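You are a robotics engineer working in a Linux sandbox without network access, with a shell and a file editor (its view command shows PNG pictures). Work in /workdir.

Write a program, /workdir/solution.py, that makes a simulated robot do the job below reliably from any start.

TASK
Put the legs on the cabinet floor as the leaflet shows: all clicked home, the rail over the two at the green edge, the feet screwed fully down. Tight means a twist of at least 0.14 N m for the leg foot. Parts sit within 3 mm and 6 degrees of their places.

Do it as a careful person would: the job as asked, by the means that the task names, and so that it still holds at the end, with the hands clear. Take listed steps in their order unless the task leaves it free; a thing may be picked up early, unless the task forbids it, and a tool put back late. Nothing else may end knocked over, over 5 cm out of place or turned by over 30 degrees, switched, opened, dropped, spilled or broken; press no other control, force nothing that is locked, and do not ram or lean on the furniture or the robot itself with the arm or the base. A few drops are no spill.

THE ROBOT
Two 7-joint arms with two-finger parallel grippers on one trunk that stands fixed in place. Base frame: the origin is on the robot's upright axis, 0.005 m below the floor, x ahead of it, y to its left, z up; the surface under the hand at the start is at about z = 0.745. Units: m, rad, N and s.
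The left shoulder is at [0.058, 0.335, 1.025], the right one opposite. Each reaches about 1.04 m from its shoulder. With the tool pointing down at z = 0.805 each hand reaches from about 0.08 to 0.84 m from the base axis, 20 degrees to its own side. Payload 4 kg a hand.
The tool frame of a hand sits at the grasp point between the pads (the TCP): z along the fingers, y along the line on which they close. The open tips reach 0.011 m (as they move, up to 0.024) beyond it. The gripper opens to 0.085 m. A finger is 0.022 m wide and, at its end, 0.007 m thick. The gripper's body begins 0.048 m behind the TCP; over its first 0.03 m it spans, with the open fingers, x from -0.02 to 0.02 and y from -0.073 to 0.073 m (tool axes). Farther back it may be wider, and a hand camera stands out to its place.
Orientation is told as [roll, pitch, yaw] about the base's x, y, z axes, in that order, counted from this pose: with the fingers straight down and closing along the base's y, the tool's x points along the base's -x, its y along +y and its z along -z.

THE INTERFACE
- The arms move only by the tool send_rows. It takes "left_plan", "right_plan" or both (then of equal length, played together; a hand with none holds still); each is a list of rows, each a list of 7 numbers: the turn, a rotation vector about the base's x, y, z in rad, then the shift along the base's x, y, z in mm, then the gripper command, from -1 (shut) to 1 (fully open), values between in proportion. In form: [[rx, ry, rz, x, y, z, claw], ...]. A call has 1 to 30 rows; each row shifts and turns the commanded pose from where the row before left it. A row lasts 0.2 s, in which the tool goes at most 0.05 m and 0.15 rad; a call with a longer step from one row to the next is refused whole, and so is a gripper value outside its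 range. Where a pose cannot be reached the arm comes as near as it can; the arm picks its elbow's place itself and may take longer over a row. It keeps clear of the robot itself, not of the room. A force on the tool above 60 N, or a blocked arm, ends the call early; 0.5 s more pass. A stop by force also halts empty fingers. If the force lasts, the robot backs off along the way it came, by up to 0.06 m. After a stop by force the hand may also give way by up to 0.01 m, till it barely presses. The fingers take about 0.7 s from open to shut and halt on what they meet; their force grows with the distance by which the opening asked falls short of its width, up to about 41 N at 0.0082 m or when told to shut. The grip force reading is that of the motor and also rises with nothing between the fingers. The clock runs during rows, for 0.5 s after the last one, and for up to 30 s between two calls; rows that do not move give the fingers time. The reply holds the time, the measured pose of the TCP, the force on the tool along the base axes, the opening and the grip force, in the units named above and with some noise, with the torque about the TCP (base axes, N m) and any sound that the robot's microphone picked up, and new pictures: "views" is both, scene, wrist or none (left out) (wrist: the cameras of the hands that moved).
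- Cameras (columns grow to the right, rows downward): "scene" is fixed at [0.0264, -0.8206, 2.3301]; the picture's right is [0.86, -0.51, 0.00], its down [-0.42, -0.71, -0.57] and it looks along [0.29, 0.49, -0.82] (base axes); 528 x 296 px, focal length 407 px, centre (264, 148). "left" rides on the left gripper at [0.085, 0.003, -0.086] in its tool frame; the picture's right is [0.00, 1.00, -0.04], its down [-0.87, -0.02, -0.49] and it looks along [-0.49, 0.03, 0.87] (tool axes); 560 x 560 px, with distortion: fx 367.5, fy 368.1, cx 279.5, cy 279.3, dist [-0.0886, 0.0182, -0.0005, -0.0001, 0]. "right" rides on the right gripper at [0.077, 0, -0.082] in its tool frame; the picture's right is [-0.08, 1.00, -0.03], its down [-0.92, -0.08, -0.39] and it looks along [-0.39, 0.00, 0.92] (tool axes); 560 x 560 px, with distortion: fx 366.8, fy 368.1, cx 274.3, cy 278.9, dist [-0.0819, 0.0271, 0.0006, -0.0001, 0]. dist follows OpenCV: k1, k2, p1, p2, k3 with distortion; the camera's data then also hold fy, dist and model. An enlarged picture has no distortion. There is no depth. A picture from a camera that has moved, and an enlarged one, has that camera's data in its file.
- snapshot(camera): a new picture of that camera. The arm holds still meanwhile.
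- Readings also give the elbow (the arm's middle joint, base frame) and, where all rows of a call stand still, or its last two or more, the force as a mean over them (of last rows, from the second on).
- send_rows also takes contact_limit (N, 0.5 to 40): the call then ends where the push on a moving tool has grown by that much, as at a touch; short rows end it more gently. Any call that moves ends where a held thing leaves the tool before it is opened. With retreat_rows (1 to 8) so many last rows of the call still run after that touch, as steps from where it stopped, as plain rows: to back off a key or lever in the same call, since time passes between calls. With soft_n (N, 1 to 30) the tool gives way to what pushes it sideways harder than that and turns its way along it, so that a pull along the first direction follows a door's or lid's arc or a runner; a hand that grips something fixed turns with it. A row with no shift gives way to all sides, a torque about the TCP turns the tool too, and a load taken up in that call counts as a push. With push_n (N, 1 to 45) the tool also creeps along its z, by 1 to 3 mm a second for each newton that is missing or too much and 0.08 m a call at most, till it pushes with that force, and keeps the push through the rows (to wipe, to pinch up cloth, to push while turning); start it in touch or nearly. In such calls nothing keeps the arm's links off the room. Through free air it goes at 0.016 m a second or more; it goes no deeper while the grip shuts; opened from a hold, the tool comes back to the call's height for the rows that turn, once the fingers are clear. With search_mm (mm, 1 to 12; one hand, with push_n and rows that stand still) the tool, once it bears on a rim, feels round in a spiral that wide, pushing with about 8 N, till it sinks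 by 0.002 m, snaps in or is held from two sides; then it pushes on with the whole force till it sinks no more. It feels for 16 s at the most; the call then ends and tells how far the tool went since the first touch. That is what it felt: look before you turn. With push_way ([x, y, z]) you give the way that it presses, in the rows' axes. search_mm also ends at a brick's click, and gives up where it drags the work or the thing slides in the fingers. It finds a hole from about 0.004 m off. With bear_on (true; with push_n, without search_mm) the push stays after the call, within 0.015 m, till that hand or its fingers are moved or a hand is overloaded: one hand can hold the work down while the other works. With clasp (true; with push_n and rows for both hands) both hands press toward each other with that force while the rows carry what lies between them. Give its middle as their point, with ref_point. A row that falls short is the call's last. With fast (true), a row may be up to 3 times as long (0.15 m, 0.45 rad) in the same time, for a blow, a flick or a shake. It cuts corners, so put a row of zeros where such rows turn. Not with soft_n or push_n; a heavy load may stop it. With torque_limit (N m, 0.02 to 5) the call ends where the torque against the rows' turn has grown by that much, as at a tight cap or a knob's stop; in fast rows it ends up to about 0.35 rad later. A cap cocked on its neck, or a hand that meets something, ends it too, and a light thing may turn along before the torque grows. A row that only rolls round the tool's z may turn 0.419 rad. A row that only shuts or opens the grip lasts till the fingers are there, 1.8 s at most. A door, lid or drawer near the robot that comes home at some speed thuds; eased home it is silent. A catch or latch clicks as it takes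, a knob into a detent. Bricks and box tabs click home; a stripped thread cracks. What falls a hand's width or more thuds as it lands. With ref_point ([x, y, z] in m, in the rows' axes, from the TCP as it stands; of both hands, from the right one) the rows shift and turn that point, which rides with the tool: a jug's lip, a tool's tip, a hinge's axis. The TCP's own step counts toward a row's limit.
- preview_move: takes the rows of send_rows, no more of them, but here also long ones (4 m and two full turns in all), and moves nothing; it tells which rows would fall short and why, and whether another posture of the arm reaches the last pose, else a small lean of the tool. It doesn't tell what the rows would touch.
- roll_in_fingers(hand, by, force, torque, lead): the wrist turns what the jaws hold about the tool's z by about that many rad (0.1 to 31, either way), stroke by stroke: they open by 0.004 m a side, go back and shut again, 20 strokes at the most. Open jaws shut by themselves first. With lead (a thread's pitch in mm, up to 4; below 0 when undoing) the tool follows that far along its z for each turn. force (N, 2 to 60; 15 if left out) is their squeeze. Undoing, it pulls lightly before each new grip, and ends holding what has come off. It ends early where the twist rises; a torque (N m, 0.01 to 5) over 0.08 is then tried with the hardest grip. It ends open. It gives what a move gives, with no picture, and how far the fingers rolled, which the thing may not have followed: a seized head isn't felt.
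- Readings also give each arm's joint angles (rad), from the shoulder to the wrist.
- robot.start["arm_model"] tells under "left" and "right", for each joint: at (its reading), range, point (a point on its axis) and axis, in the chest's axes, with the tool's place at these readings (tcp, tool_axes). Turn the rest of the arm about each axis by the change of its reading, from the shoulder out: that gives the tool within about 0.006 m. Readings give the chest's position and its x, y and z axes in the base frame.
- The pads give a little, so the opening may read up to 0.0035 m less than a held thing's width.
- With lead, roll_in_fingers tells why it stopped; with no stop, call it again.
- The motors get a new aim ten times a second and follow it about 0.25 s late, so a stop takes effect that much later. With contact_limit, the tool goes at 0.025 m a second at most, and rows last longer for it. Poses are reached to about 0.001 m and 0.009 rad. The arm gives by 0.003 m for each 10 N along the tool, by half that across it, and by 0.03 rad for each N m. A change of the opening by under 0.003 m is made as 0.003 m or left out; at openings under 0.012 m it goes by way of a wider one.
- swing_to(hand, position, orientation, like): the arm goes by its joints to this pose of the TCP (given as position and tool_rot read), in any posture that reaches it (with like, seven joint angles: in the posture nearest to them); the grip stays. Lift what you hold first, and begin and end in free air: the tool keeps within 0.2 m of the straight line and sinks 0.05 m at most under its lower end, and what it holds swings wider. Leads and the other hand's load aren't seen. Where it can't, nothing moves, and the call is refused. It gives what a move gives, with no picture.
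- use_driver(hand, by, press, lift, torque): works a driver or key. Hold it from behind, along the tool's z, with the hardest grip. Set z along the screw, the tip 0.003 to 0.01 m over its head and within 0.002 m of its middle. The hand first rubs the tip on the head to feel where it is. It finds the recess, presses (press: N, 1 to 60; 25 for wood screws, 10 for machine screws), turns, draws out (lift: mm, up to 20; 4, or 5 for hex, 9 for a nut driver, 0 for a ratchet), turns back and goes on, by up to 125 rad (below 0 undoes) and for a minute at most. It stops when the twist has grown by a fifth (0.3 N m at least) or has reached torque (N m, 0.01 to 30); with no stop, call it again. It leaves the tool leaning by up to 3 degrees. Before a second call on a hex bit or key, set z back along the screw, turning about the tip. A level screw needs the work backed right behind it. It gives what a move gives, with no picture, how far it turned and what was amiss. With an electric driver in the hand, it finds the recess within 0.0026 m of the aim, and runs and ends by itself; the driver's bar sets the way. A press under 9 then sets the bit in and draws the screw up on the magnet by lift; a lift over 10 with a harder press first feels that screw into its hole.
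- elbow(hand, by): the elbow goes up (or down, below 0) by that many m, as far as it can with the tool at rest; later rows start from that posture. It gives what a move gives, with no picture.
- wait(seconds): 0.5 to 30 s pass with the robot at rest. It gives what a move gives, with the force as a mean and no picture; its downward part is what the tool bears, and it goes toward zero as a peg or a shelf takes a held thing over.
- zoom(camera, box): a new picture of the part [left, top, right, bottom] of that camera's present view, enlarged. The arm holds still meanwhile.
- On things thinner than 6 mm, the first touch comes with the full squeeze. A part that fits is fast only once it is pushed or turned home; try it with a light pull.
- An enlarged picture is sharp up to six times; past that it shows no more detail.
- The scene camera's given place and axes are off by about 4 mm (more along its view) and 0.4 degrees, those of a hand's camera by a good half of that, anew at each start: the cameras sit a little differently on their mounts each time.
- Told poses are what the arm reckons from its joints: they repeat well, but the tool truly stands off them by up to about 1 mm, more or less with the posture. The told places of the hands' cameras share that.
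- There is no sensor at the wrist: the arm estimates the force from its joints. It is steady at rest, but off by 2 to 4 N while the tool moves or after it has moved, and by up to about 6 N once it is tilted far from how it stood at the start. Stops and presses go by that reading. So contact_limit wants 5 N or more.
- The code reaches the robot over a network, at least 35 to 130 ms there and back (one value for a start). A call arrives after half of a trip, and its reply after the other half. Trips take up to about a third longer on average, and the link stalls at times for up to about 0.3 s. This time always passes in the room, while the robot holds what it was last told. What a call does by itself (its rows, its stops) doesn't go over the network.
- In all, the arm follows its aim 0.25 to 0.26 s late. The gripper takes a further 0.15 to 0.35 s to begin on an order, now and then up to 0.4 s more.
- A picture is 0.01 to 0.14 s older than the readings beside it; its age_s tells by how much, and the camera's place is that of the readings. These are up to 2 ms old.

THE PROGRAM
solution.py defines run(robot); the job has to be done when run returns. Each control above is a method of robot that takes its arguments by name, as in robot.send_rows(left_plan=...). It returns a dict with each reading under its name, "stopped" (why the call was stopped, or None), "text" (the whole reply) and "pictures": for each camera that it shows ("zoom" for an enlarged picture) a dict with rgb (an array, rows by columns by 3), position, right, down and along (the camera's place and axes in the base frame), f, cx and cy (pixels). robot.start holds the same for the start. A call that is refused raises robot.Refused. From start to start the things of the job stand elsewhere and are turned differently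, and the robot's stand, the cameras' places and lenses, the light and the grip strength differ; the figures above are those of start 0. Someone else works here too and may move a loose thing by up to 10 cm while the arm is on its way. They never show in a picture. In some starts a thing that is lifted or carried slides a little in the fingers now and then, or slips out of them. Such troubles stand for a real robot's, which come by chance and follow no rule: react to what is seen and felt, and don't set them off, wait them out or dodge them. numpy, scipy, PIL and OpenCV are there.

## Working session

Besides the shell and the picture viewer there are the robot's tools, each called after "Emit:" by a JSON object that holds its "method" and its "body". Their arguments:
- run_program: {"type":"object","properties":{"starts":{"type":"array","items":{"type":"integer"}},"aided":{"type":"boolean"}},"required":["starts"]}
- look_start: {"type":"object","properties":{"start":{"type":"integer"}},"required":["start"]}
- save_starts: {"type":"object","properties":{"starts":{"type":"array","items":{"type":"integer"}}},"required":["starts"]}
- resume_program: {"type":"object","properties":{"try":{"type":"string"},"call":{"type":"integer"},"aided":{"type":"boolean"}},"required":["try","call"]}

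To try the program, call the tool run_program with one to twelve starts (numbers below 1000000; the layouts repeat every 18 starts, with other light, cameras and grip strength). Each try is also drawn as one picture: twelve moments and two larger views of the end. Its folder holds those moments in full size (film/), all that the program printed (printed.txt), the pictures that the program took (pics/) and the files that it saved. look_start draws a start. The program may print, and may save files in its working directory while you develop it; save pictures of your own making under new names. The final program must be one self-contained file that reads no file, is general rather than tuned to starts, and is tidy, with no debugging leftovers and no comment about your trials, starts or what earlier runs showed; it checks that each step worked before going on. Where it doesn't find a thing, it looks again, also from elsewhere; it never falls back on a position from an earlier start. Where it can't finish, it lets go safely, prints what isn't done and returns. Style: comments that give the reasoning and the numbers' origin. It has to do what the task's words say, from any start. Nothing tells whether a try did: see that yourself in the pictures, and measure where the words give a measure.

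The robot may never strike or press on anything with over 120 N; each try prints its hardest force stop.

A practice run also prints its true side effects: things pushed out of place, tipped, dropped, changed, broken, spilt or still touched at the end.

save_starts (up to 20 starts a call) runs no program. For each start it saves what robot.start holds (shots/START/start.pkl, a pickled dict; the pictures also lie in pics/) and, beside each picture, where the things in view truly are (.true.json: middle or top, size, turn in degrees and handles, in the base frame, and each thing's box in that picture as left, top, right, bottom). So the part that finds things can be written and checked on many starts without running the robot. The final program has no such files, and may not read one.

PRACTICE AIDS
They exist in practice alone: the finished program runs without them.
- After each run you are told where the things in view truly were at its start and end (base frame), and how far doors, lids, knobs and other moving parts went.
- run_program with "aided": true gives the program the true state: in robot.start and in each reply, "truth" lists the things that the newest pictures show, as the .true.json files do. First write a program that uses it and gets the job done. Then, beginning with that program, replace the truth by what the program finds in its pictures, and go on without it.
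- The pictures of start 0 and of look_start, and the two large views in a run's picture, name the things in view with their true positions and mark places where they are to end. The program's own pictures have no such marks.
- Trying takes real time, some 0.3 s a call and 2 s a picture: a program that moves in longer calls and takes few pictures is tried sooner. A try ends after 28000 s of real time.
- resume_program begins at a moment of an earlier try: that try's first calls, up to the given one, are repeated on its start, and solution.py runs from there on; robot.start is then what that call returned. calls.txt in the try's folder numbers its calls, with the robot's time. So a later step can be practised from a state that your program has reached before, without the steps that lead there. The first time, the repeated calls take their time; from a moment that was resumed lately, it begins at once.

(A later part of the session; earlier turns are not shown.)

```bash
cd /workdir && cat src/20_vision.py src/90_debug.py
```

```text
# ----------------------------------------------------------------- vision

def sample(image, pixels):
    """Image values at an array of pixel places (a x b x 2), 0 outside."""
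    return cv2.remap(image, pixels.astype(np.float32), None, cv2.INTER_LINEAR)


class View:
    """One picture of a hand's camera, with the hand's state at that time."""

    def __init__(self, picture, hand_name, tool, gap, correction):
        self.hand_name, self.tool, self.gap = hand_name, tool, gap
        self.rgb = np.asarray(picture["rgb"], np.uint8)
        self.told = frame(picture["position"])
        self.told[:3, :3] = np.column_stack([picture[k] for k in ("right", "down", "along")])
        self.focal = np.array([picture["f"], picture.get("fy", picture["f"])])
        self.centre = np.array([picture["cx"], picture["cy"]])
        self.dist = np.array(picture.get("dist", np.zeros(5)), float)
        self.tones = {}
        self.correct(correction)

    def correct(self, correction):
        """Set the camera's true pose, and mask what the gripper hides."""
        self.pose = self.told @ correction
        self.eye = self.pose[:3, 3]
        clear = np.pad(np.ones(np.array(self.rgb.shape[:2]) - 2, np.uint8), 1)
        for hull in gripper_hulls(self.gap):
            pixels = self.project(apply(self.tool, hull)).astype(np.int32)
            cv2.fillConvexPoly(clear, cv2.convexHull(pixels), 0)
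        self.clear = cv2.erode(clear, np.ones((7, 7), np.uint8))

    def project(self, points, pose=None):
        pose = self.pose if pose is None else pose
        local = (points - pose[:3, 3]) @ pose[:3, :3]
        depth = np.maximum(local[..., 2], 0.005)
        x, y = local[..., 0] / depth, local[..., 1] / depth
        k1, k2, p1, p2, k3 = self.dist
        r = np.minimum(x * x + y * y, 2.5)  # the polynomial holds only in the picture
        gain = 1 + r * (k1 + r * (k2 + r * k3))
        bent = [x * gain + 2 * p1 * x * y + p2 * (r + 2 * x * x),
                y * gain + 2 * p2 * x * y + p1 * (r + 2 * y * y)]
        return np.stack(bent, axis=-1) * self.focal + self.centre

    def on_plane(self, pixels, height):
        """Where the rays through these pixels meet a level plane."""
        bent = ((pixels - self.centre) / self.focal).reshape(-1, 1, 2)
        flat = cv2.undistortPoints(bent, np.eye(3), self.dist)[:, 0]
        rays = np.column_stack([flat, np.ones(len(flat))]) @ self.pose[:3, :3].T
        return self.eye + rays * (height - self.eye[2]) / np.minimum(rays[:, 2:], -0.05)

    def shows(self, points):
        return sample(self.clear, self.project(points)[None])[0] > 0

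    def colour(self, points):
        """The median colour at those of the points that show."""
        pixels = self.project(points[self.shows(points)])
        return np.median(sample(self.rgb, pixels[None])[0] if len(pixels) else self.rgb[0], axis=0)

    def cover(self, things):
        """The mask of the pixels that these things take up, and two more all round."""
        mask = np.zeros_like(self.clear)
        for thing in things:
            for piece in thing.shape.solids:
                rim, _ = Cone(self, thing, piece).points(5 * MM)
                cv2.fillPoly(mask, [self.project(rim).astype(np.int32)], 1)
        return cv2.dilate(mask, np.ones((5, 5), np.uint8)) > 0

    def without(self, things):
        other = copy.copy(self)
        other.clear = self.clear * ~self.cover(things)
        return other

    def sort_tones(self, wood, white, hidden, dark_ground):
        """Make maps of what is "dark" plastic, of what is "pale" and of "edges", each
        with a mask that leaves out the gripper and the hidden pixels; the first also
        leaves out the dark ground.

        The wood's colour in this very picture cancels exposure and colour cast;
        white is the panel's colour over the wood's. Grey things are as much bluer
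        than the wood as the panel is, shadows are not. The dark plastic has up to
        0.6 of the panel's brightness, the rail some 0.9 and half of that in shade."""
        ratio = (cv2.GaussianBlur(self.rgb.astype(np.float32), (0, 0), 0.8) + 3) / (wood + 3)
        red, blue = ratio[..., 0], ratio[..., 2]
        light, greyness = red / white[0], np.log(blue / red) / np.log(white[2] / white[0])
        dark = np.maximum(ramp(red, 0.5, 0.33), ramp(light, 0.72, 0.6) * ramp(greyness, 0.35, 0.7))
        burnt_out = ramp(self.rgb[..., 2].astype(float), 235, 250)
        pale = np.maximum(ramp(light, 0.38, 0.52) * ramp(greyness, 0.3, 0.55), burnt_out)
        edges = np.sqrt(ramp(np.hypot(*np.gradient(np.log(ratio.mean(2)))), 0, 0.06))
        mask = self.clear * ~hidden
        maps = {"dark": (dark, mask * ~dark_ground), "pale": (pale, mask), "edges": (edges, mask)}
        self.tones = {name: np.uint8(np.dstack(pair) * 255) for name, pair in maps.items()}


class Cone:
    """The rays from a camera that graze a convex piece."""

    def __init__(self, view, thing, piece):
        vertices = apply(thing.pose, piece.vertices)
        local = (vertices - view.eye) @ view.pose[:3, :3]
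        flat = (local[:, :2] / np.maximum(local[:, 2:], 0.005)).astype(np.float32)
        self.eye, self.kind = view.eye, thing.kind
        self.corners = vertices[cv2.convexHull(flat, returnPoints=False)[:, 0]]
        self.sides = np.roll(self.corners, -1, axis=0) - self.corners
        self.normals = unit(np.cross(self.sides, self.corners - self.eye))

    def points(self, spacing):
        """Evenly spaced points of the outline, and their outward normals."""
        lengths = norm(np.cross(self.sides, unit(self.corners - self.eye)), axis=1) + 1e-9
        ends = np.cumsum(lengths)
        count = max(3, int(ends[-1] / spacing))
        along = (np.arange(count) + 0.5) * ends[-1] / count
        i = np.searchsorted(ends, along)
        share = 1 - (ends[i] - along) / lengths[i]
        return self.corners[i] + self.sides[i] * share[:, None], self.normals[i]

    def holds(self, points, margin):
        return ((points - self.eye) @ self.normals.T).max(1) < margin


def outline(view, layers, spacing, most_faces=None):
    """The edges that things should show: points, outward normals, and whether
    the inside is dark. layers holds lists of things, the nearest list first.
    The dark pieces of a layer merge into one silhouette."""
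    found, nearer = [(np.zeros((0, 3)), np.zeros((0, 3)), np.zeros(0, bool))], []
    for things in layers:
        dark = [Cone(view, t, p) for t in things for p in t.shape.dark]
        faces = [Cone(view, t, p) for t in things for p in t.shape.faces[:most_faces]
                 if unit(view.eye - t.pose[:3, 3]) @ t.pose[:3, 2] > 0.3]
        for cone in dark + faces:
            # Thinned, the panel's long edges do not outvote the holes and parts on it.
            points, normals = cone.points(max(spacing, 0.01 * (cone.kind == "panel")))
            is_dark = cone in dark
            keep = np.ones(len(points), bool)
            for other in nearer:
                keep &= ~other.holds(points, 1.5 * MM)
            for other in dark if is_dark else []:
                if other is not cone:
                    keep &= ~other.holds(points + normals * 0.5 * MM, 0)
            found.append((points[keep], normals[keep], np.full(keep.sum(), is_dark)))
        if things is not layers[-1]:
            nearer += [Cone(view, t, p) for t in things for p in t.shape.solids]
    return [np.concatenate(column) for column in zip(*found)]


def find_edges(view, layers, reach):
    """Search across each expected edge, up to reach either way. Returns the
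    points, normals, offsets found (nan for none) and the size of a pixel there."""
    points, normals, dark = outline(view, layers, 2 * MM)
    if len(points):
        shown = view.shows(points + normals * MM) & view.shows(points - normals * MM)
        points, normals, dark = points[shown], normals[shown], dark[shown]
    if not len(points):
        return points, normals, np.zeros(0), np.zeros(0)
    pixel = (points - view.eye) @ view.pose[:3, 2] / view.focal[0]
    span = max(reach / np.median(pixel), 2.5)
    steps = np.arange(-int(2 * span) - 3, int(2 * span) + 4) / 2
    offsets = pixel[:, None] * steps
    places = view.project(points[:, None] + normals[:, None] * offsets[..., None])
    # The root evens out the grain, and weighs edges in shade like those in light.
    values = sample(cv2.GaussianBlur(np.sqrt(view.rgb, dtype=np.float32), (0, 0), 0.8), places)
    change = values[:, 4:] - values[:, :-4]
    strength = norm(change, axis=2) * sample(view.clear, places)[:, 2:-2]
    strength[dark[:, None] & (change[..., 0] < 0)] *= 0.3  # seldom is the ground darker
    before, here, after = strength[:, :-2], strength[:, 1:-1], strength[:, 2:]
    peaks = (here >= before) & (here > after) & (here > 0.45)  # well over the grain
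    merit = peaks * np.sqrt(here) * np.exp(-0.5 * (steps[3:-3] / span) ** 2)
    best = np.arange(len(points)), merit.argmax(1)
    bend = np.minimum(before[best] - 2 * here[best] + after[best], -1e-6)
    found = (steps[3:-3][best[1]] + 0.25 * (before[best] - after[best]) / bend) * pixel
    return points, normals, np.where(merit[best] > 0, found, np.nan), pixel


def fit_edges(views, layers, axes, spread, reach):
    """Move things as one body till their edges lie on those in the pictures.

    spread: how far they may be off along and about the axes of the pose axes.
    Returns the motion, and the share of the expected edges that was found."""
    spread, state, motion, share = np.asarray(spread, float), np.zeros(6), np.eye(4), 0.0
    for shrink in (1, 0.7, 0.5, 0.3, 0.2, 0.1, 0.05):
        moved = [[t.at(motion @ t.pose) for t in things] for things in layers]
        edges = [find_edges(view, moved, reach * shrink) for view in views]
        points, normals, offsets, pixel = (np.concatenate(c) for c in zip(*edges))
        seen = ~np.isnan(offsets)
        if seen.sum() < 15:
            return motion, 0.0
        points, normals, offsets, pixel = points[seen], normals[seen], offsets[seen], pixel[seen]
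        local, normals = apply(inv(axes), points) - state[:3], normals @ axes[:3, :3]
        slopes = np.hstack([normals, np.cross(local, normals)]) * spread
        tolerance = np.maximum(np.maximum(pixel, 0.5 * MM), reach * shrink / 2)
        step = np.zeros(6)
        for _ in range(5):
            # Neighbouring points share their errors, so each counts as good to 1 mm.
            weights = 1 / (1 + ((offsets - slopes @ step) / tolerance) ** 2) ** 2 / MM ** 2
            step = np.linalg.solve((slopes.T * weights) @ slopes + np.eye(6),
                                   (slopes.T * weights) @ offsets - state / (spread + 1e-12))
        state += step * spread
        motion = axes @ frame(state[:3], state[3:]) @ inv(axes)
        share = (np.abs(offsets - slopes @ step) < 1.5 * tolerance).sum() / len(seen)
    return motion, share


def best_fit(views, guesses, axes, margin=0.03):
    """Fit a thing from one (guess, spread) after another, till its edges show well;
    a later guess has to do better by the margin. Returns (share, thing)."""
    best = -1, None
    for guess, spread in guesses:
        motion, share = fit_edges(views, [[guess]], axes, spread, max(spread[:3]) + 1.5 * MM)
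        if share > best[0] + margin:
            best = share, guess.at(motion @ guess.pose)
        if best[0] > 0.8:
            break
    return best


def score_of(entry):
    return entry[0]


def chart(views, grid, tone):
    """The mean tone at each point of a grid; one view alone counts for less."""
    tones, masks = np.moveaxis([sample(v.tones[tone], v.project(grid)) / 255 for v in views], -1, 0)
    return (tones * masks).sum(0) / np.maximum(masks.sum(0), 1.5)


def half_stencil(shape, yaw, step):
    """A filter for a chart of edges: it answers to the +y half of a shape's faces."""
    half = int(norm(shape.faces[0].half) / step) + 10
    lines = [np.int32(apply(spin(yaw), face.vertices)[:, 1::-1] / step + half + 0.5)
             for face in shape.faces]
    drawn = np.zeros((2 * half + 1, 2 * half + 1), np.float32)
    cv2.polylines(drawn, [cv2.convexHull(line) for line in lines], True, 1)
    drawn *= level_grid(half, half, 1) @ spin(yaw)[:3, 1] > 0
    return cv2.GaussianBlur(drawn, (0, 0), 1) - cv2.GaussianBlur(drawn, (0, 0), 3)


def match_outline(views, candidates, band, shifts=np.zeros((1, 3))):
    """For each candidate, the shift at which its tone lies a band's width inside
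    its outline and not outside. Returns (score up to 1, the shifted thing) for
    each, the best first."""
    ranked = []
    for thing in candidates:
        tone = "dark" if thing.shape.dark else "pale"
        total, count, most = np.zeros(len(shifts)), np.zeros(len(shifts)), 1
        for view in views:
            points, normals, _ = outline(view, [[thing]], 1.5 * band, int(tone == "pale"))
            if not len(points):
                continue
            inside, outside = (
                sample(view.tones[tone], view.project(points + normals * d + shifts[:, None]))
                for d in (-band, band))
            known = np.minimum(inside[..., 1], outside[..., 1]) / 255
            total += (known * (inside[..., 0].astype(float) - outside[..., 0])).sum(1) / 255
            count += known.sum(1)
            most = max(most, len(points))
        scores = total / np.maximum(count, 0.8 * most)  # a scrap of outline proves little
        best = scores.argmax()
        ranked.append((scores[best], thing.at(frame(shifts[best]) @ thing.pose)))
    return sorted(ranked, key=score_of, reverse=True)


def tumble(views, thing):
    """Turn and shift a thing by ever smaller steps to where its outline fits best."""
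    for size in (1, 1, 0.5, 0.5, 0.25):
        things = [thing.at(about(thing.middle(), axis * size * 16 * DEG) @ thing.pose)
                  for axis in cube(1)]
        _, thing = match_outline(views, things, (2 + 3 * size) * MM, cube(2) * size * 4 * MM)[0]
    return thing


def dark_spots(view):
    """The middles (pixels) of small, compact, dark spots on a pale ground."""
    grey = cv2.GaussianBlur(view.rgb.mean(2, dtype=np.float32), (0, 0), 0.7)
    ground = cv2.morphologyEx(grey, cv2.MORPH_CLOSE, np.ones((21, 21), np.uint8))
    depth = 1 - grey / np.maximum(ground, 1)
    count, labels, stats, _ = cv2.connectedComponentsWithStats((depth > 0.33).astype(np.uint8))
    spots = []
    for i in range(1, count):
        x, y, width, height, area = stats[i]
        if not (6 <= area <= 300 and area > 0.5 * width * height and min(x, y) > 2):
            continue
        window = np.s_[y - 2:y + height + 2, x - 2:x + width + 2]
        if view.clear[window].all() and ground[window].min() > 70:
            near = cv2.dilate((labels[window] == i).astype(np.uint8), np.ones((3, 3), np.uint8))
            # Clipped, so that the shading inside a hole does not pull its middle aside.
            m = cv2.moments(np.clip((depth[window] - 0.15) / 0.35, 0, 1) * near)
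            spots.append((x - 2 + m["m10"] / m["m00"], y - 2 + m["m01"] / m["m00"]))
    return np.array(spots).reshape(-1, 2)


def match_hole_pattern(view, height):
    """The panel's pose (up to a half turn) and scale from one picture, or None.

    Each pair of spots is tried as two neighbouring holes. Places in the plane
    are complex numbers here, so that one factor both turns and scales."""
    pixels = dark_spots(view)
    if len(pixels) < 11:
        return None
    spots = view.on_plane(pixels, height)[:, :2] @ (1, 1j)
    holes = HOLES[:, :2] @ (1, 1j)
    best, most = None, 10  # more than two sites' worth of holes
    for a, b in itertools.combinations(spots, 2):
        first_guess = (b - a) / (holes[1] - holes[0])
        if not 0.8 < abs(first_guess) < 1.2:
            continue
        for hole in holes[::2]:
            factor, origin = first_guess, a - first_guess * hole
            for tolerance in (10 * MM, 4 * MM):
                gaps = np.abs(spots[:, None] - (origin + factor * holes))
                hit = gaps.min(0) < tolerance
                if hit.sum() < 7:
                    break
                factor, origin = np.polyfit(holes[hit], spots[gaps.argmin(0)[hit]], 1)
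            if hit.sum() > most:
                most = hit.sum()
                best = frame((origin.real, origin.imag, height), UP * np.angle(factor)), abs(factor)
    return best


def calibrate(views, panel, scale, height_doubt):
    """Adjust the panel's pose, the kit's scale and both cameras' seats to the
    holes seen in all views. Returns the pose, the scale and {hand: correction}."""
    names = sorted({view.hand_name for view in views})
    spots = [dark_spots(view) for view in views]
    # From the robot's data: a camera sits some 3 mm and 0.25 degrees off, and
    # the tool stands up to 1 mm off its told place, anew in each posture.
    spread = np.concatenate([[1, 1, height_doubt, 1, 1],
                             np.tile([3 * MM] * 3 + [0.25 * DEG] * 3, len(names)),
                             np.full(3 * len(views), 0.4 * MM)])

    def unpack(state):
        seats = state[5:5 + 6 * len(names)].reshape(-1, 2, 3)
        return (panel @ frame(state[:3], UP * state[3]), scale + state[4],
                {name: frame(*seat) for name, seat in zip(names, seats)})

    def expected(state):
        pose, size, seats = unpack(state)
        slips = state[5 + 6 * len(names):].reshape(-1, 3)
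        return [view.project(apply(pose, HOLES * size) + slip, view.told @ seats[view.hand_name])
                for view, slip in zip(views, slips)]

    def misfit(state, pairs):
        errors = [(at[hit] - seen).ravel() for at, (hit, seen) in zip(expected(state), pairs)]
        return np.concatenate([np.concatenate(errors) / 0.3, state / spread])  # 0.3 px a hole

    state = np.zeros(len(spread))
    for tolerance in (18, 6, 1.5):  # px; the first is half the way to the next hole
        pairs = []
        for at, seen in zip(expected(state), spots):
            seen = np.vstack([seen, (1e6, 1e6)])
            gaps = norm(seen[:, None] - at, axis=2)
            hit = gaps.min(0) < tolerance
            pairs.append((hit, seen[gaps.argmin(0)[hit]]))
        state = least_squares(misfit, state, args=(pairs,), loss="soft_l1", f_scale=2,
                              x_scale=MM).x
    if sum(hit.sum() for hit, _ in pairs) < 5 * len(views):
        raise Mishap("the panel's holes do not agree between the pictures")
    return unpack(state)




# DEBUG ONLY
import pickle, time, traceback
np.set_printoptions(suppress=True, precision=4, linewidth=250)
_n = [0]; _calls = [0]; _log = []
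def print(*a):
    _log.append(' '.join(str(x) for x in a))
def note(*a):
    print(f'[{_calls[0]}]', *[np.round(x, 4 if np.abs(x).max() < 1.5 else 1) if isinstance(x, (float, np.ndarray, np.floating)) else x for x in a])
def _pack(v):
    d = dict(v.__dict__); d.pop('tones'); d['rgb'] = cv2.imencode('.png', d['rgb'])[1]; d['clear'] = cv2.imencode('.png', d['clear'])[1]; return d
def note_picture(name, view, things):
    _n[0] += 1; print(f'      pic {_n[0]:03d}_{name}')
    pickle.dump((_pack(view), [(t.kind, t.pose) for t in things], _bench(_job[0].bench)), open(f'd{_n[0]:03d}_{name}.pkl', 'wb'))
def _bench(b):
    return dict(truth=_truth[0], scale=b.scale, panel=b.panel.pose, table=b.table, area=b.area, white=b.white, placed=set(b.placed), fast=set(b.fast), loose=[(t.kind, t.pose) for t in b.loose],
                leaflet=[(t.shape.solids[0].half[0] / 0.21, t.pose) for t in b.leaflet], mat=[t.shape.solids[0].vertices for t in b.mat])
def note_views(name, views, bench):
    _n[0] += 1; print(f'      views {_n[0]:03d}_{name}')
    pickle.dump(([_pack(v) for v in views], _bench(bench)), open(f'd{_n[0]:03d}_{name}.pkl', 'wb'))
def note_parts(bench):
    print('PARTS', *[f'{t.kind[0]}{np.round(t.middle(), 3)}T{t.tilt() / DEG:.0f}' for t in bench.loose], 'placed', bench.placed - bench.fast)
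_truth = [[]]
_NAMES = {'knock-in leg holder': 'holder', 'cabinet leg': 'leg', 'leg foot': 'foot', 'plinth rail': 'rail'}
def _vs(t):
    c = [x for x in _truth[0] if _NAMES.get(x['name']) == t.kind]
    if not c: return ''
    x = min(c, key=lambda x: norm(t.middle() - x['centre']))
    return f'ERR {np.round((t.middle() - x["centre"]) / MM, 1)} tilt {t.tilt() / DEG:.1f}/{x["tilt"]}'
def note_load(hand, view, held, seen, share, pads, firm, slid):
    def rel(p):
        m = inv(pads) @ p @ inv(held.pose) @ pads
        return ' '.join('%.1f' % x for x in np.append(m[:3, 3] / MM, rotvec_of(m) / DEG))
    v = view
    a, b = (best_fit([v], [(held, s)], pads) for s in (firm, slid))
    note('in hand', held.kind, f'{share:.2f} ({rel(seen.pose)}) firm {a[0]:.2f} slid {b[0]:.2f} ({rel(b[1].pose)})', _vs(seen))
    note_picture('load', view, [seen, held])
def note_state(job):
    pass
_job = [None]
_call = Link.call
def _counted(self, control, **k):
    _calls[0] += 1
    r = _call(self, control, **k)
    if r.get('heard'): note('HEARD', r['heard'], control)
    if r.get('truth'):
        _truth[0] = r['truth']['things'] if isinstance(r['truth'], dict) and 'things' in r['truth'] else r['truth']
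    if r.get('stopped') and 'as much as was asked' not in r['stopped'] and control == 'send_rows': note('STOPPED', r['stopped'])
    return r
Link.call = _counted
DROP = {}
_send = Hand.send; _dice = [None]; _dropped = []
def _send2(self, rows, **o):
    if _dice[0] is None: _dice[0] = np.random.default_rng(int(abs(self.link.robot.start['left_position'][0]) * 1e4))
    k = self.load and self.load.kind
    if k and len(rows) > 6 and not o and self.claw < 0 and _dropped.count(k) < 1 and _dice[0].random() < DROP.get(k, 0):
        i = int(_dice[0].integers(0, len(rows) - 2)); _dropped.append(k)
        rows = [list(r) for r in rows[:i + 4]]
        for r in rows[i:]: r[6] = min(1, 2 * (self.gap() + 0.008) / FULL_GAP - 1)
        _send(self, rows); print('DROPPED', k, np.round(self.pose()[:3, 3], 2))
        return _send(self, [[0.0] * 6 + [-1.0]])
    return _send(self, rows, **o)
Hand.send = _send2
_init = Job.__init__
def _init2(self, robot):
    _job[0] = self; _init(self, robot)
Job.__init__ = _init2
_run = run
def run(robot):
    import builtins
    t = time.process_time()
    try:
        _run(robot)
    except Exception:
        print(traceback.format_exc()[-900:])
    finally:
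        try:
            T = {(t['name'], tuple(t['centre'])): t for c in ('scene', 'left', 'right') for t in robot.snapshot(camera=c).get('truth') or []}
            pickle.dump(list(T.values()), open('end.pkl', 'wb'))
        except Exception: pass
        open('log.txt', 'w').write('\n'.join(_log) + '\n')
        builtins.print('; '.join(l[:150].replace('Looking again, because ', '') for l in _log if not l.startswith(('[', '  ', 'PARTS', 'Not done: the f', 'Not done: the la')))[-900:], 'cpu %.0f' % (time.process_time() - t))
```

View /workdir/runs/023_start1008/film.png

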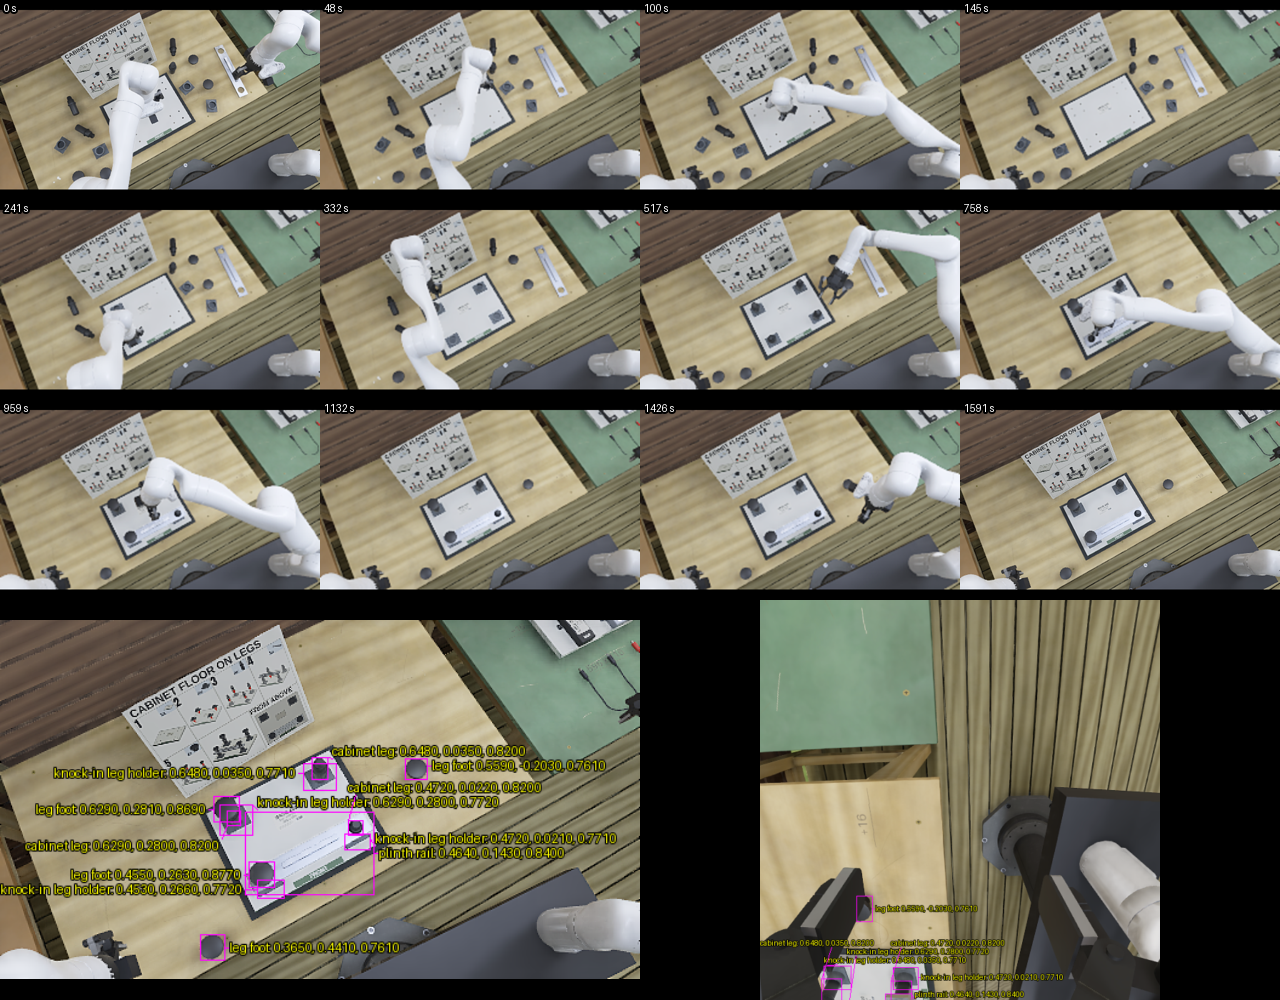

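```bash
cd /workdir && ls runs/023_start1008/pics | grep png | tail -70 | tr '\n' ' '; grep -n roll_in runs/023_start1008/calls.txt; cat runs/023_start1008/pics/658_*.json
```

```text
653_left.png 660_left.png 662_left.png 664_left.png 666_left.png 668_left.png 670_left.png 672_left.png 674_left.png 676_left.png 679_left.png 681_left.png 685_right.png 687_right.png 690_right.png 692_right.png 694_right.png 697_right.png 699_right.png 702_right.png 704_right.png 707_right.png 709_right.png 714_left.png 720_left.png 722_left.png 724_left.png 726_left.png 728_left.png 730_left.png 732_left.png 735_left.png 738_left.png 740_left.png 743_left.png 747_right.png 749_right.png 752_right.png 754_right.png 756_right.png 760_right.png 762_right.png 764_right.png 766_right.png 768_right.png 770_right.png 774_left.png 780_left.png 782_left.png 784_left.png 786_left.png 788_left.png 791_left.png 793_left.png 795_left.png 797_left.png 799_left.png 802_left.png 806_right.png 808_right.png 810_right.png 812_right.png 814_right.png 817_right.png 819_right.png 821_right.png 823_right.png 826_right.png 828_right.png 834_left.png 339:339 678.9 s roll_in_fingers
340:340 716.1 s roll_in_fingers
341:341 727.8 s roll_in_fingerscat: 'runs/023_start1008/pics/658_*.json': No such file or directory
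```

```bash
cd /workdir && python3 -c "
import cv2,numpy as np
ims=[cv2.imread(f'runs/023_start1008/pics/{n}_left.png') for n in (714,774)]
cv2.imwrite('tmp/a.png',np.hstack(ims))
"; cat runs/023_start1008/pics/714_left.json
```

```text
{"position": [0.5353, 0.2704, 1.0464], "right": [0.1212, -0.9924, 0.0217], "down": [-0.8983, -0.1003, 0.4278], "along": [-0.4224, -0.0714, -0.9036], "f": 328.2, "cx": 277.9, "cy": 294.1, "fy": 328.0, "dist": [-0.0776, 0.0107, -0.0002, -0.0017, 0], "model": "radial", "age_s": 0.022}
```

View /workdir/tmp/a.png

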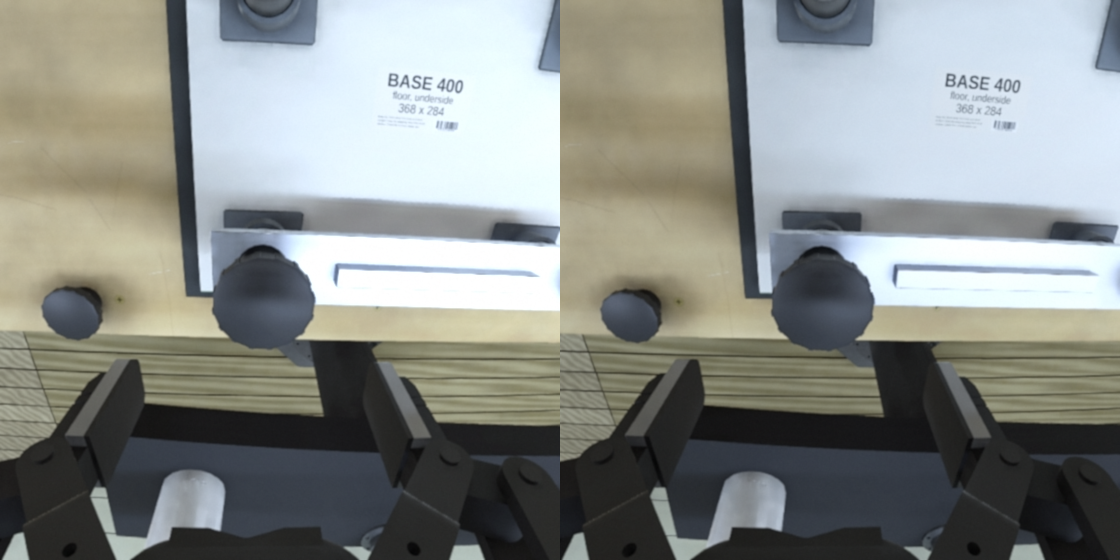

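```bash
cd /workdir && python3 build.py && cat lg && cat src/00_head.py src/10_shapes.py src/30_motion.py
```

```text
1976 lines
#!/bin/bash
grep -v -e '^Not done' -e '^      ' -e patch -e '\]     \[' -e 'placed?' -e leaflet -e '\] rail' runs/$1_start$2/log.txt | sed -E 's/None //; s/  +/ /g; s/\[\("(left|right) joints allow[^]]*\]\),? ?//; s/; the commanded pose is now the measured one//; s/stopped in row [0-9]+ \((left|right) hand\): //; s/\[ /[/g; s/([0-9]\.[0-9]{3})[0-9]/\1/g' | cut -c1-${3:-200}
"""Put four legs on a cabinet floor: holders, legs, plinth rail, feet.

The order is the leaflet's. The panel's sixteen holes calibrate both hand
cameras and give the size of the kit; all parts are then found by fitting
their known outlines to hand camera pictures. Each part is looked at before
it is taken, again in the fingers, and is checked when it is in place. After
a mishap the table is surveyed anew and the step is done again.

Poses are 4 x 4 matrices in the base frame. Units: m, rad, N.
"""
import copy
import itertools
from collections import namedtuple

import cv2
import numpy as np
from numpy.linalg import inv, norm
from scipy.optimize import least_squares
from scipy.spatial.transform import Rotation

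MM = 0.001
DEG = np.pi / 180
UP = np.array([0.0, 0.0, 1.0])
DOWNWARD = np.diag([-1.0, 1.0, -1.0, 1.0])  # the tool at roll = pitch = yaw = 0


class Mishap(Exception):
    """A step did not go as planned; the caller looks again and retries."""


# ------------------------------------------------------------------ poses

def frame(position=(0, 0, 0), rotvec=(0, 0, 0)):
    pose = np.eye(4)
    pose[:3, :3] = cv2.Rodrigues(np.asarray(rotvec, float))[0]
    pose[:3, 3] = position
    return pose


def spin(angle):
    return frame(rotvec=UP * angle)


def pitch(angle):
    return frame(rotvec=(0, angle, 0))


def rise(height):
    return frame(UP * height)


def apply(pose, points):
    return np.asarray(points) @ pose[:3, :3].T + pose[:3, 3]


def about(point, rotvec):
    """The motion that turns about a point."""
    return frame(point, rotvec) @ frame(-np.asarray(point))


def rotvec_of(pose):
    return Rotation.from_matrix(pose[:3, :3]).as_rotvec()


def unit(vectors):
    return vectors / (norm(vectors, axis=-1, keepdims=True) + 1e-12)


def dot(a, b):
    return (a * b).sum(-1)


def angle_between(a, b):
    return np.arccos(np.clip(dot(a, b), -1, 1))


def shortest_turn(a, b):
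    """The rotation vector that takes direction a to direction b."""
    return unit(np.cross(a, b)) * angle_between(a, b)


def wrap(angle):
    return (angle + np.pi) % (2 * np.pi) - np.pi


def apart(a, b):
    return norm(a[:3, 3] - b[:3, 3])


def ramp(values, zero, one):
    """A soft threshold: 0 up to zero, 1 from one on."""
    return np.clip((values - zero) / (one - zero), 0, 1)


def turns(step, whole=360):
    """Angles round the circle, step and whole in degrees."""
    return np.arange(0, whole, step) * DEG


def cube(reach):
    """All whole-numbered vectors up to reach along each axis."""
    return np.array(list(itertools.product(range(-reach, reach + 1), repeat=3)))


def level_grid(half_x, half_y, step):
    """Level offsets on a grid, as an array of rows x columns x 3."""
    xs, ys = (np.arange(-round(half / step), round(half / step) + 1) * step
              for half in (half_x, half_y))
    x, y = np.meshgrid(xs, ys, indexing="ij")
    return np.stack([x, y, 0 * x], axis=-1)


# ----------------------------------------------------------------- shapes
# The kit's measures are in mm for a panel of the size on its label, 368 x 284,
# and come from close-up pictures. All parts of a kit share one scale factor.
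# A part's z is its axis, from its lowest point, as it stands when mounted.
# The panel's origin is the middle of its top; y points away from the green edge.

PANEL_HALF, PANEL_THICKNESS, MAT_THICKNESS = (184, 142), 16, 3
SITES = [(-125, -90), (125, -90), (-125, 90), (125, 90)]  # green edge first
PEGS = [(-26, -20), (26, -20), (-26, 20), (26, 20)]
HOLES = np.array([(x + dx, y + dy, 0) for x, y in SITES for dx, dy in PEGS]) * MM
# Height of each part's origin over the panel when it is home: the pegs are 9
# long, the socket's floor 5 thick, the leg's collar at 62, its shoulder at 85.
SEAT = {"holder": -9, "leg": 5, "rail": 5 + 62, "foot": 5 + 85}
# How far over its seat a part first meets what it goes into or onto.
ENTRY = {"holder": 9, "leg": 20, "rail": 105 - 62, "foot": 105 - 85}
# A part is in its site when it is no higher than this over its seat: a holder's
# tapered pegs bind at 4 to 6, a leg slides to 2, the rail is past the legs'
# shoulders at 23, and a foot meets the thread at 5 to 9.
SUNK = {"holder": 6, "leg": 7, "rail": 10, "foot": 12}
THREAD_PITCH = 2.5


class Piece:
    """A convex piece: its vertices, and a box or cylinder round them."""

    def __init__(self, vertices, is_round=False):
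        self.vertices, self.is_round = np.asarray(vertices, float), is_round
        low, high = self.vertices.min(0), self.vertices.max(0)
        self.middle, self.half = (low + high) / 2, (high - low) / 2

    def distance(self, points):
        offset = points - self.middle
        out = np.abs(offset) - self.half
        if self.is_round:
            radial = np.hypot(offset[:, 0], offset[:, 1]) - self.half[0]
            out = np.column_stack([radial, out[:, 2]])
        return norm(np.maximum(out, 0), axis=1) + np.minimum(out.max(1), 0)


# solids: what it is made of; dark: those that show as one dark silhouette;
# faces: outlines that show from above (from its +z) whatever lies behind.
Shape = namedtuple("Shape", "solids dark faces")


def make_shapes(scale):
    def box(half_x, half_y, low, high):
        corners = itertools.product((-half_x, half_x), (-half_y, half_y), {low, high})
        return Piece(np.array(list(corners)) * scale * MM)

    def lathe(*profile, at=(0, 0), sides=40):
        """A round piece, from pairs of radius and height."""
        angles = np.arange(sides) * 2 * np.pi / sides
        points = [(at[0] + r * np.cos(a), at[1] + r * np.sin(a), z)
                  for r, z in profile for a in angles]
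        return Piece(np.array(points) * scale * MM, is_round=True)

    # The plate's edges are rounded, so it shows a little under 70 x 56 x 5.
    holder = [box(34.8, 27.8, 10.3, 13.2), lathe((21.7, 14), (21.7, 34))]
    holder += [lathe((2, 0), (3.5, 2), (3.5, 10), at=peg, sides=10) for peg in PEGS]
    leg = [lathe((15, 0), (16.5, 1.5), (16.5, 83.5), (15, 85)),
           lathe((16.5, 54), (20.8, 59), (20.8, 62)), lathe((11.7, 85), (11.7, 102), (9, 105))]
    foot = [lathe((16.5, 0), (16.5, 22)), lathe((27.25, 23), (27.25, 34))]
    rail_holes = [lathe((18, 9), at=(x, 0)) for x in (-125, 125)]
    panel = [box(*PANEL_HALF, -PANEL_THICKNESS, 0)]
    return {
        "holder": Shape(holder, holder, [lathe((21.7, 34)), lathe((18.7, 34))]),
        "leg": Shape(leg, leg, []),
        "foot": Shape(foot, foot, []),
        "rail": Shape([box(160, 26, 0, 9), box(75, 7, 9, 21)], [],
                      [box(159.5, 25.8, 9, 9)] + rail_holes),
        "panel": Shape(panel, [], [box(*PANEL_HALF, 0, 0)] + panel),
        "panel top": Shape([box(PANEL_HALF[0] - 5, PANEL_HALF[1] - 5, 0, 0)], [], []),
        "holes": Shape([], [], [lathe((3.5, 0), at=peg, sides=16) for peg in PEGS]),
    }


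def leaflet_shape(scale):
    """An A3 sheet, y up its face from the lower edge, with the stand behind it."""
    corners = np.array(list(itertools.product((-0.21, 0.21), (0, 0.305), (0, -0.17)))) * scale
    return Shape([Piece(corners)], [], [Piece(corners[::2])])


class Thing:
    """A shape at a pose."""

    def __init__(self, kind, shape, pose):
        self.kind, self.shape, self.pose = kind, shape, pose

    def at(self, pose):
        return Thing(self.kind, self.shape, pose)

    def vertices(self):
        return apply(self.pose, np.vstack([p.vertices for p in self.shape.solids]))

    def middle(self):
        own = np.vstack([p.vertices for p in self.shape.solids])
        return apply(self.pose, (own.min(0) + own.max(0)) / 2)

    def balls(self):
        """Points (x, y, z, 0), 2 cm apart at most, that stand for it."""
        spans = [[np.linspace(m - h, m + h, int(h / 0.01) + 2) for m, h in zip(p.middle, p.half)]
                 for p in self.shape.solids]
        points = [point for span in spans for point in itertools.product(*span)]
        return np.pad(apply(self.pose, points), ((0, 0), (0, 1)))

    def lowest(self):
        return self.vertices()[:, 2].min()

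    def highest(self):
        return self.vertices()[:, 2].max()

    def set_on(self, spot):
        """The thing, shifted so that it rests with its middle over this spot."""
        return self.at(frame(spot - np.append(self.middle()[:2], self.lowest())) @ self.pose)

    def tilt(self):
        return angle_between(self.pose[:3, 2], UP)

    def distance(self, points):
        """From each point to the thing; below 0 inside it."""
        own = (points.reshape(-1, 3) - self.pose[:3, 3]) @ self.pose[:3, :3]
        result = Piece(np.vstack([p.vertices for p in self.shape.solids])).distance(own)
        near = result < 0.05  # farther off, the box round it all is exact enough
        if near.any():
            result[near] = np.min([p.distance(own[near]) for p in self.shape.solids], axis=0)
        return result.reshape(points.shape[:-1])


# The gripper, in tool axes.
FULL_GAP, PAD_HALF = 0.085, 0.011


def tip_reach(gap):
    """How far the tips stand beyond the TCP. The fingers swing on links of
    57 mm, which gives the data sheet's 11 mm when open and 24 mm at most."""
    return 0.024 - 0.057 + np.sqrt(0.057 ** 2 - (gap / 2 - 0.0063) ** 2)


def gripper_hulls(gap):
    """Convex vertex sets that cover the gripper in its own camera's picture."""
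    y, z = gap / 2, tip_reach(gap)
    finger = [(PAD_HALF, y, z), (PAD_HALF, y + 0.007, z), (0.008, y + 0.014, z - 0.012),
              (PAD_HALF, y, z - 0.04), (PAD_HALF, y + 0.018, z - 0.04)]
    links = [(0.018, y - 0.002, z - 0.042), (0.018, y + 0.034, z - 0.042),
             (0.018, 0.073, -0.09), (0.018, 0.004, -0.09)]
    palm = [(0.02, 0, -0.048), (0.02, 0.04, -0.048), (0.035, 0, -0.08), (0.035, 0.04, -0.08)]
    return [np.vstack([np.array(hull) * (flip, side, 1) for flip in (-1, 1)])
            for hull in (finger, links, palm) for side in (-1, 1)]


def gripper_balls(gap, width=None):
    """Balls (x, y, z, radius) that cover the hand as it shuts from gap to width."""
    y, z = gap / 2, tip_reach(gap if width is None else width)
    half = [(x, y + 0.0035, z - back, 0.004) for x in (-0.0075, 0, 0.0075)
            for back in (0.0035, 0.011)]
    half += [(x, y + r, z - back, r) for x in (-0.004, 0.004)
             for back, r in ((0.02, 0.008), (0.031, 0.009), (0.043, 0.011))]
    half += [(0, y + 0.018, z - 0.06, 0.019), (0, y, z - 0.063, 0.021),
             (0, 0.055, -0.065, 0.02), (0, 0.052, -0.088, 0.022),
             (0.068, 0.032, -0.143, 0.028)]  # the last: the wrist's sensor bar
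    balls = [(x, side * y, z, r) for x, y, z, r in half for side in (-1, 1)]
    balls += [(0.088, 0, -0.098, 0.03), (0.06, 0, -0.11, 0.018),  # camera and bracket
              (-0.046, 0, -0.09, 0.027), (-0.046, 0, -0.112, 0.027)]  # cable box
    balls += [(0, 0, -0.095, 0.044)]
    balls += [(0, 0, -back, 0.054) for back in np.arange(0.14, 0.33, 0.035)]  # wrist
    return np.array(balls)


# ------------------------------------------------------------------- arms

ROW_SHIFT, ROW_TURN, MOST_ROWS = 0.045, 0.14, 30  # just inside send_rows' limits
LOADED_SHIFT = 0.021  # half speed: a part that slips out keeps the hand's speed, and rolls
EMPTY_GAP = 5 * MM  # well under the narrowest grip, which is on the rail's 14 mm rib
TOUCH = 6  # N; just over the error of the force reading
SOFT = 3  # N; the sideways force to which a pushing hand gives way
# stretch: shoulder to wrist; roll, bend, twist: joints 5 to 7, signed as on the left arm.
Posture = namedtuple("Posture", "stretch roll bend twist joints")


def lean_and_yaw(tool):
    """Split a tool's orientation into a yaw and the lean that follows it."""
    lean = shortest_turn(-UP, tool[:3, 2])
    level = frame(rotvec=-lean) @ tool @ DOWNWARD
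    return lean, np.arctan2(level[1, 0], level[0, 0])


def tool_pose(position, yaw, lean=(0, 0, 0)):
    return frame(position, lean) @ spin(yaw) @ DOWNWARD


class Link:
    """The robot, with its newest readings and the sounds heard so far."""

    def __init__(self, robot):
        self.robot, self.readings, self.sounds = robot, robot.start, []

    def call(self, control, **arguments):
        try:
            reply = getattr(self.robot, control)(**arguments)
        except self.robot.Refused as refusal:
            raise Mishap(f"{control} was refused: {refusal}") from refusal
        if "left_position" in reply:
            self.readings = reply
        if reply.get("heard"):
            self.sounds.append(str(reply["heard"]))
        return reply

    def heard_click(self):
        return any("snap" in sound or "click" in sound for sound in self.sounds)


class Hand:
    """One arm, with its gripper and its camera."""

    def __init__(self, link, name):
        self.link, self.name = link, name
        self.side = 1 if name == "left" else -1
        model = link.robot.start["arm_model"][name]
        shoulder, elbow, wrist = np.array(model["point"])[[1, 3, 5]]
        self.shoulder = shoulder + link.readings["chest position"]
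        self.upper_arm, self.forearm = norm(elbow - shoulder), norm(wrist - elbow)
        self.tool_length = norm(model["tcp"] - wrist)
        self.full_stretch = self.upper_arm + self.forearm - 3 * MM  # elbow still bent by 10 degrees
        corner = (0.36, self.side * 0.52, 1.08)  # out of the other arm's way, off the table
        self.rest = tool_pose(corner, -self.side * np.pi / 2)  # its camera faces the work
        self.claw = 1.0
        self.correction = np.eye(4)  # of the camera's told pose
        self.load = None  # the thing held, with its pose in tool axes
        self.camera = inv(self.pose()) @ self.look().told

    def read(self, key):
        return np.array(self.link.readings[f"{self.name}_{key}"], float)

    def gap(self):
        return float(self.read("finger_gap"))

    def pose(self):
        turn = Rotation.from_euler("xyz", self.read("tool_rot")).as_rotvec()
        return frame(self.read("position"), turn) @ DOWNWARD

    def look(self):
        picture = self.link.call("snapshot", camera=self.name)["pictures"][self.name]
        return View(picture, self.name, self.pose(), self.gap(), self.correction)

    def held(self):
        """The load as it is now, in the base frame."""
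        return self.load.at(self.pose() @ self.load.pose)

    def to_wrist(self, tools):
        return tools[..., :3, 3] - self.tool_length * tools[..., :3, 2] - self.shoulder

    def bearing(self, point):
        return np.arctan2(point[1] - self.shoulder[1], point[0] - self.shoulder[0])

    def posture(self, tools):
        """The arm's posture at one tool pose or many, with the elbow straight up."""
        x, y, z = (tools[..., :3, i] for i in range(3))
        wrist = self.to_wrist(tools)
        stretch, a, b = norm(wrist, axis=-1), self.upper_arm, self.forearm
        at_shoulder, at_wrist = (
            np.arccos(np.clip((stretch ** 2 + p * p - q * q) / (2 * stretch * p), -1, 1))
            for p, q in ((a, b), (b, a)))
        slope, outward = np.arcsin(wrist[..., 2] / stretch), unit(wrist * (1, 1, 0))
        droop = (at_wrist - slope)[..., None]
        forearm = outward * np.cos(droop) - UP * np.sin(droop)
        elbow_axis, wrist_axis = np.cross(UP, outward), unit(np.cross(forearm, z))
        roll = np.arctan2(dot(np.cross(elbow_axis, wrist_axis), forearm),
                          dot(elbow_axis, wrist_axis))
        bend = angle_between(forearm, z)
        twist = np.arctan2(-dot(wrist_axis, x), -dot(wrist_axis, y))
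        joints = [-self.side * np.arctan2(wrist[..., 1], wrist[..., 0]),
                  np.pi / 2 - slope - at_shoulder, 0, at_shoulder + at_wrist,
                  self.side * roll, bend, self.side * twist]
        return Posture(stretch, roll, bend, twist, joints)

    def strain(self, tools, slack=0.0):
        """How awkward tool poses are: near 0 for an upright hand in mid reach, and
        infinite near a joint's end, a straight wrist, the trunk or the other arm.
        slack (rad) is how much nearer to these ends the joints may go."""
        stretch, roll, bend, twist, _ = self.posture(tools)
        wrist = self.to_wrist(tools) + self.shoulder
        cost = (2 * angle_between(tools[..., :3, 2], -UP) ** 2 + 2 * ramp(bend, 0.7, 0.3)
                + ramp(stretch, self.full_stretch - 0.03, self.full_stretch)
                + ramp(abs(twist), 0, 2.7) ** 2 + ramp(abs(roll), 1, 2))
        barred = ((stretch > self.full_stretch + 1e-5) | (stretch < 0.3 - slack / 5)
                  | (bend < 0.3 - slack / 3) | (bend > 1.9 + slack / 3)
                  | (abs(twist) > 2.7 + slack) | (abs(roll) > 2 + slack)
                  | (wrist[..., 0] < 0.26 - slack / 5)
                  | (self.side * wrist[..., 1] < -0.3 - slack / 5))
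        return np.where(barred, np.inf, cost)

    def leaned(self, tool, pivot=None, spare=0.0):
        """The pose, leaned about pivot (the TCP) just enough for the arm to reach it
        with some stretch to spare."""
        pivot = tool[:3, 3] if pivot is None else pivot
        step = about(pivot, unit(np.cross(pivot - self.shoulder, UP)) * 0.25 * DEG)
        for _ in range(240):
            if norm(self.to_wrist(tool)) <= self.full_stretch - spare:
                break
            tool = step @ tool
        return tool

    def viewpoint(self, target, distance, turn=0.0, lean=(0, 0, 0)):
        """A tool pose that shows target 14 degrees above the picture's middle,
        clear of the fingers. At turn 0 the camera is on the hand's far side:
        joint 7 is then mid range, and leaning out for reach steepens the view."""
        pose = tool_pose((0, 0, 0), self.bearing(target) + np.pi + turn, lean)
        sight = np.array([0, -np.sin(14 * DEG), np.cos(14 * DEG)]) * distance
        pose[:3, 3] = target - apply(pose @ self.camera, sight)
        return self.leaned(pose, target, spare=0.03)

    def send(self, rows, **options):
        """Send rows, and check that the load is still there."""
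        reply = self.link.call("send_rows", **{f"{self.name}_plan": rows}, **options)
        if "left the tool" in (reply["stopped"] or ""):
            self.link.call("wait", seconds=1)  # for the fingers to finish closing
        if self.load is not None and self.claw < 0 and self.gap() < EMPTY_GAP:
            raise Mishap(f"the {self.load.kind} slipped out of the fingers")
        return reply

    def follow(self, poses, **options):
        """Go through these poses in straight lines. Returns why it stopped, or None."""
        rows, here = [], self.pose()
        stride = ROW_SHIFT if self.load is None else LOADED_SHIFT
        for pose in poses:
            shift, turn = pose[:3, 3] - here[:3, 3], rotvec_of(pose @ inv(here))
            count = int(max(norm(shift) / stride, norm(turn) / ROW_TURN)) + 1
            rows += [[*(turn / count).tolist(), *(shift / count / MM).tolist(), self.claw]] * count
            here = pose
        for first in range(0, len(rows), MOST_ROWS):
            stopped = self.send(rows[first:first + MOST_ROWS], **options)["stopped"]
            if stopped:
                return stopped
        return None

    def move(self, *poses, **options):
        """Like follow, for moves that should meet nothing."""
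        stopped = self.follow(poses, **options)
        if not stopped and apart(self.pose(), poses[-1]) > 1.5 * MM:
            note("residual", (self.pose() - poses[-1])[:3, 3] / MM)
            stopped = self.follow(poses[-1:], **options)  # the arm was sprung at the start
        if stopped:
            raise Mishap(stopped)
        if apart(self.pose(), poses[-1]) > 6 * MM:
            raise Mishap(f"the {self.name} arm fell short")

    def stay(self, rows, **options):
        return self.send([[0.0] * 6 + [self.claw]] * rows, **options)

    def settle(self, goal):
        """Take out the last error. Half of it is enough: small moves overshoot as much again."""
        here = self.pose()
        turn, shift = rotvec_of(goal @ inv(here)), (goal - here)[:3, 3]
        self.follow([frame(shift / 2) @ about(here[:3, 3], turn / 2) @ here])
        note("settle", shift / MM, turn / DEG, (goal - self.pose())[:3, 3] / MM, rotvec_of(goal @ inv(self.pose())) / DEG)

    def push(self, force, **options):
        """Push straight down for a second and a half."""
        self.stay(5, push_n=force, push_way=(-UP).tolist(), **options)
        note("push", force, options, self.pose()[:3, 3], self.read("contact_force"), self.link.sounds)

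    def ease_off(self, extra):
        """End a push with so many N more. The robot takes that for a touch, and then
        takes back all of its force at once, which leaves no pull to the side."""
        self.follow([rise(-depth * MM) @ self.pose() for depth in range(1, 16)],
                    contact_limit=extra)
        note("ease", extra, self.pose()[:3, 3], self.read("contact_force"), self.link.sounds)

    def set_gap(self, gap):
        self.claw = float(np.clip(2 * gap / FULL_GAP - 1, -1, 1))
        self.stay(1)

    def swing(self, tool):
        """Go by the joints, which also brings the elbow back up."""
        angles = Rotation.from_matrix((tool @ DOWNWARD)[:3, :3]).as_euler("xyz")
        self.link.call("swing_to", hand=self.name, position=tool[:3, 3].tolist(),
                       orientation=angles.tolist(),
                       like=[float(angle) for angle in self.posture(tool).joints])

    def route(self, start, goal, height, straighten):
        """Three lists of poses: up to height, across, and down to goal. The hand
        yaws the way round that keeps joint 7 in its range. With straighten it
        points straight down in mid-way, where the wrist is always well bent."""
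        (lean_a, yaw_a), (lean_b, yaw_b) = lean_and_yaw(start), lean_and_yaw(goal)
        a, b = (np.append(p[:2, 3], max(p[2, 3], height)) for p in (start, goal))
        stretch = max(norm(self.to_wrist(end)) for end in (start, goal))
        spare = np.clip(self.full_stretch - stretch, 0, 0.015) - 1e-6

        def upright(p, q, yaw, lean):
            line = np.linspace(p, q, int(np.ceil(norm(q - p) / 0.04)) + 1)[1:]
            return [self.leaned(tool_pose(point, yaw, lean), spare=spare) for point in line]

        def across(yaw):
            swing = 2 * (norm(lean_a) + norm(lean_b)) if straighten else norm(lean_b - lean_a)
            count = int(max(norm(b - a) / 0.04, np.hypot(yaw, swing) / 0.125)) + 1
            way = []
            for t in np.arange(1, count + 1) / count:
                shares = np.maximum([1 - 2 * t, 2 * t - 1], 0) if straighten else (1 - t, t)
                lean = lean_a * shares[0] + lean_b * shares[1]
                tool = tool_pose(a + (b - a) * t, yaw_a + yaw * t, lean)
                way.append(self.leaned(tool, spare=spare))
            return way

        yaw = wrap(yaw_b - yaw_a)
        twists = np.unwrap(self.posture(np.array([start] + across(yaw))).twist)
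        return (upright(start[:3, 3], a, yaw_a, lean_a),
                across(yaw + 2 * np.pi * round(twists[-1] / (2 * np.pi))),
                upright(b, goal[:3, 3], yaw_b, lean_b))
```

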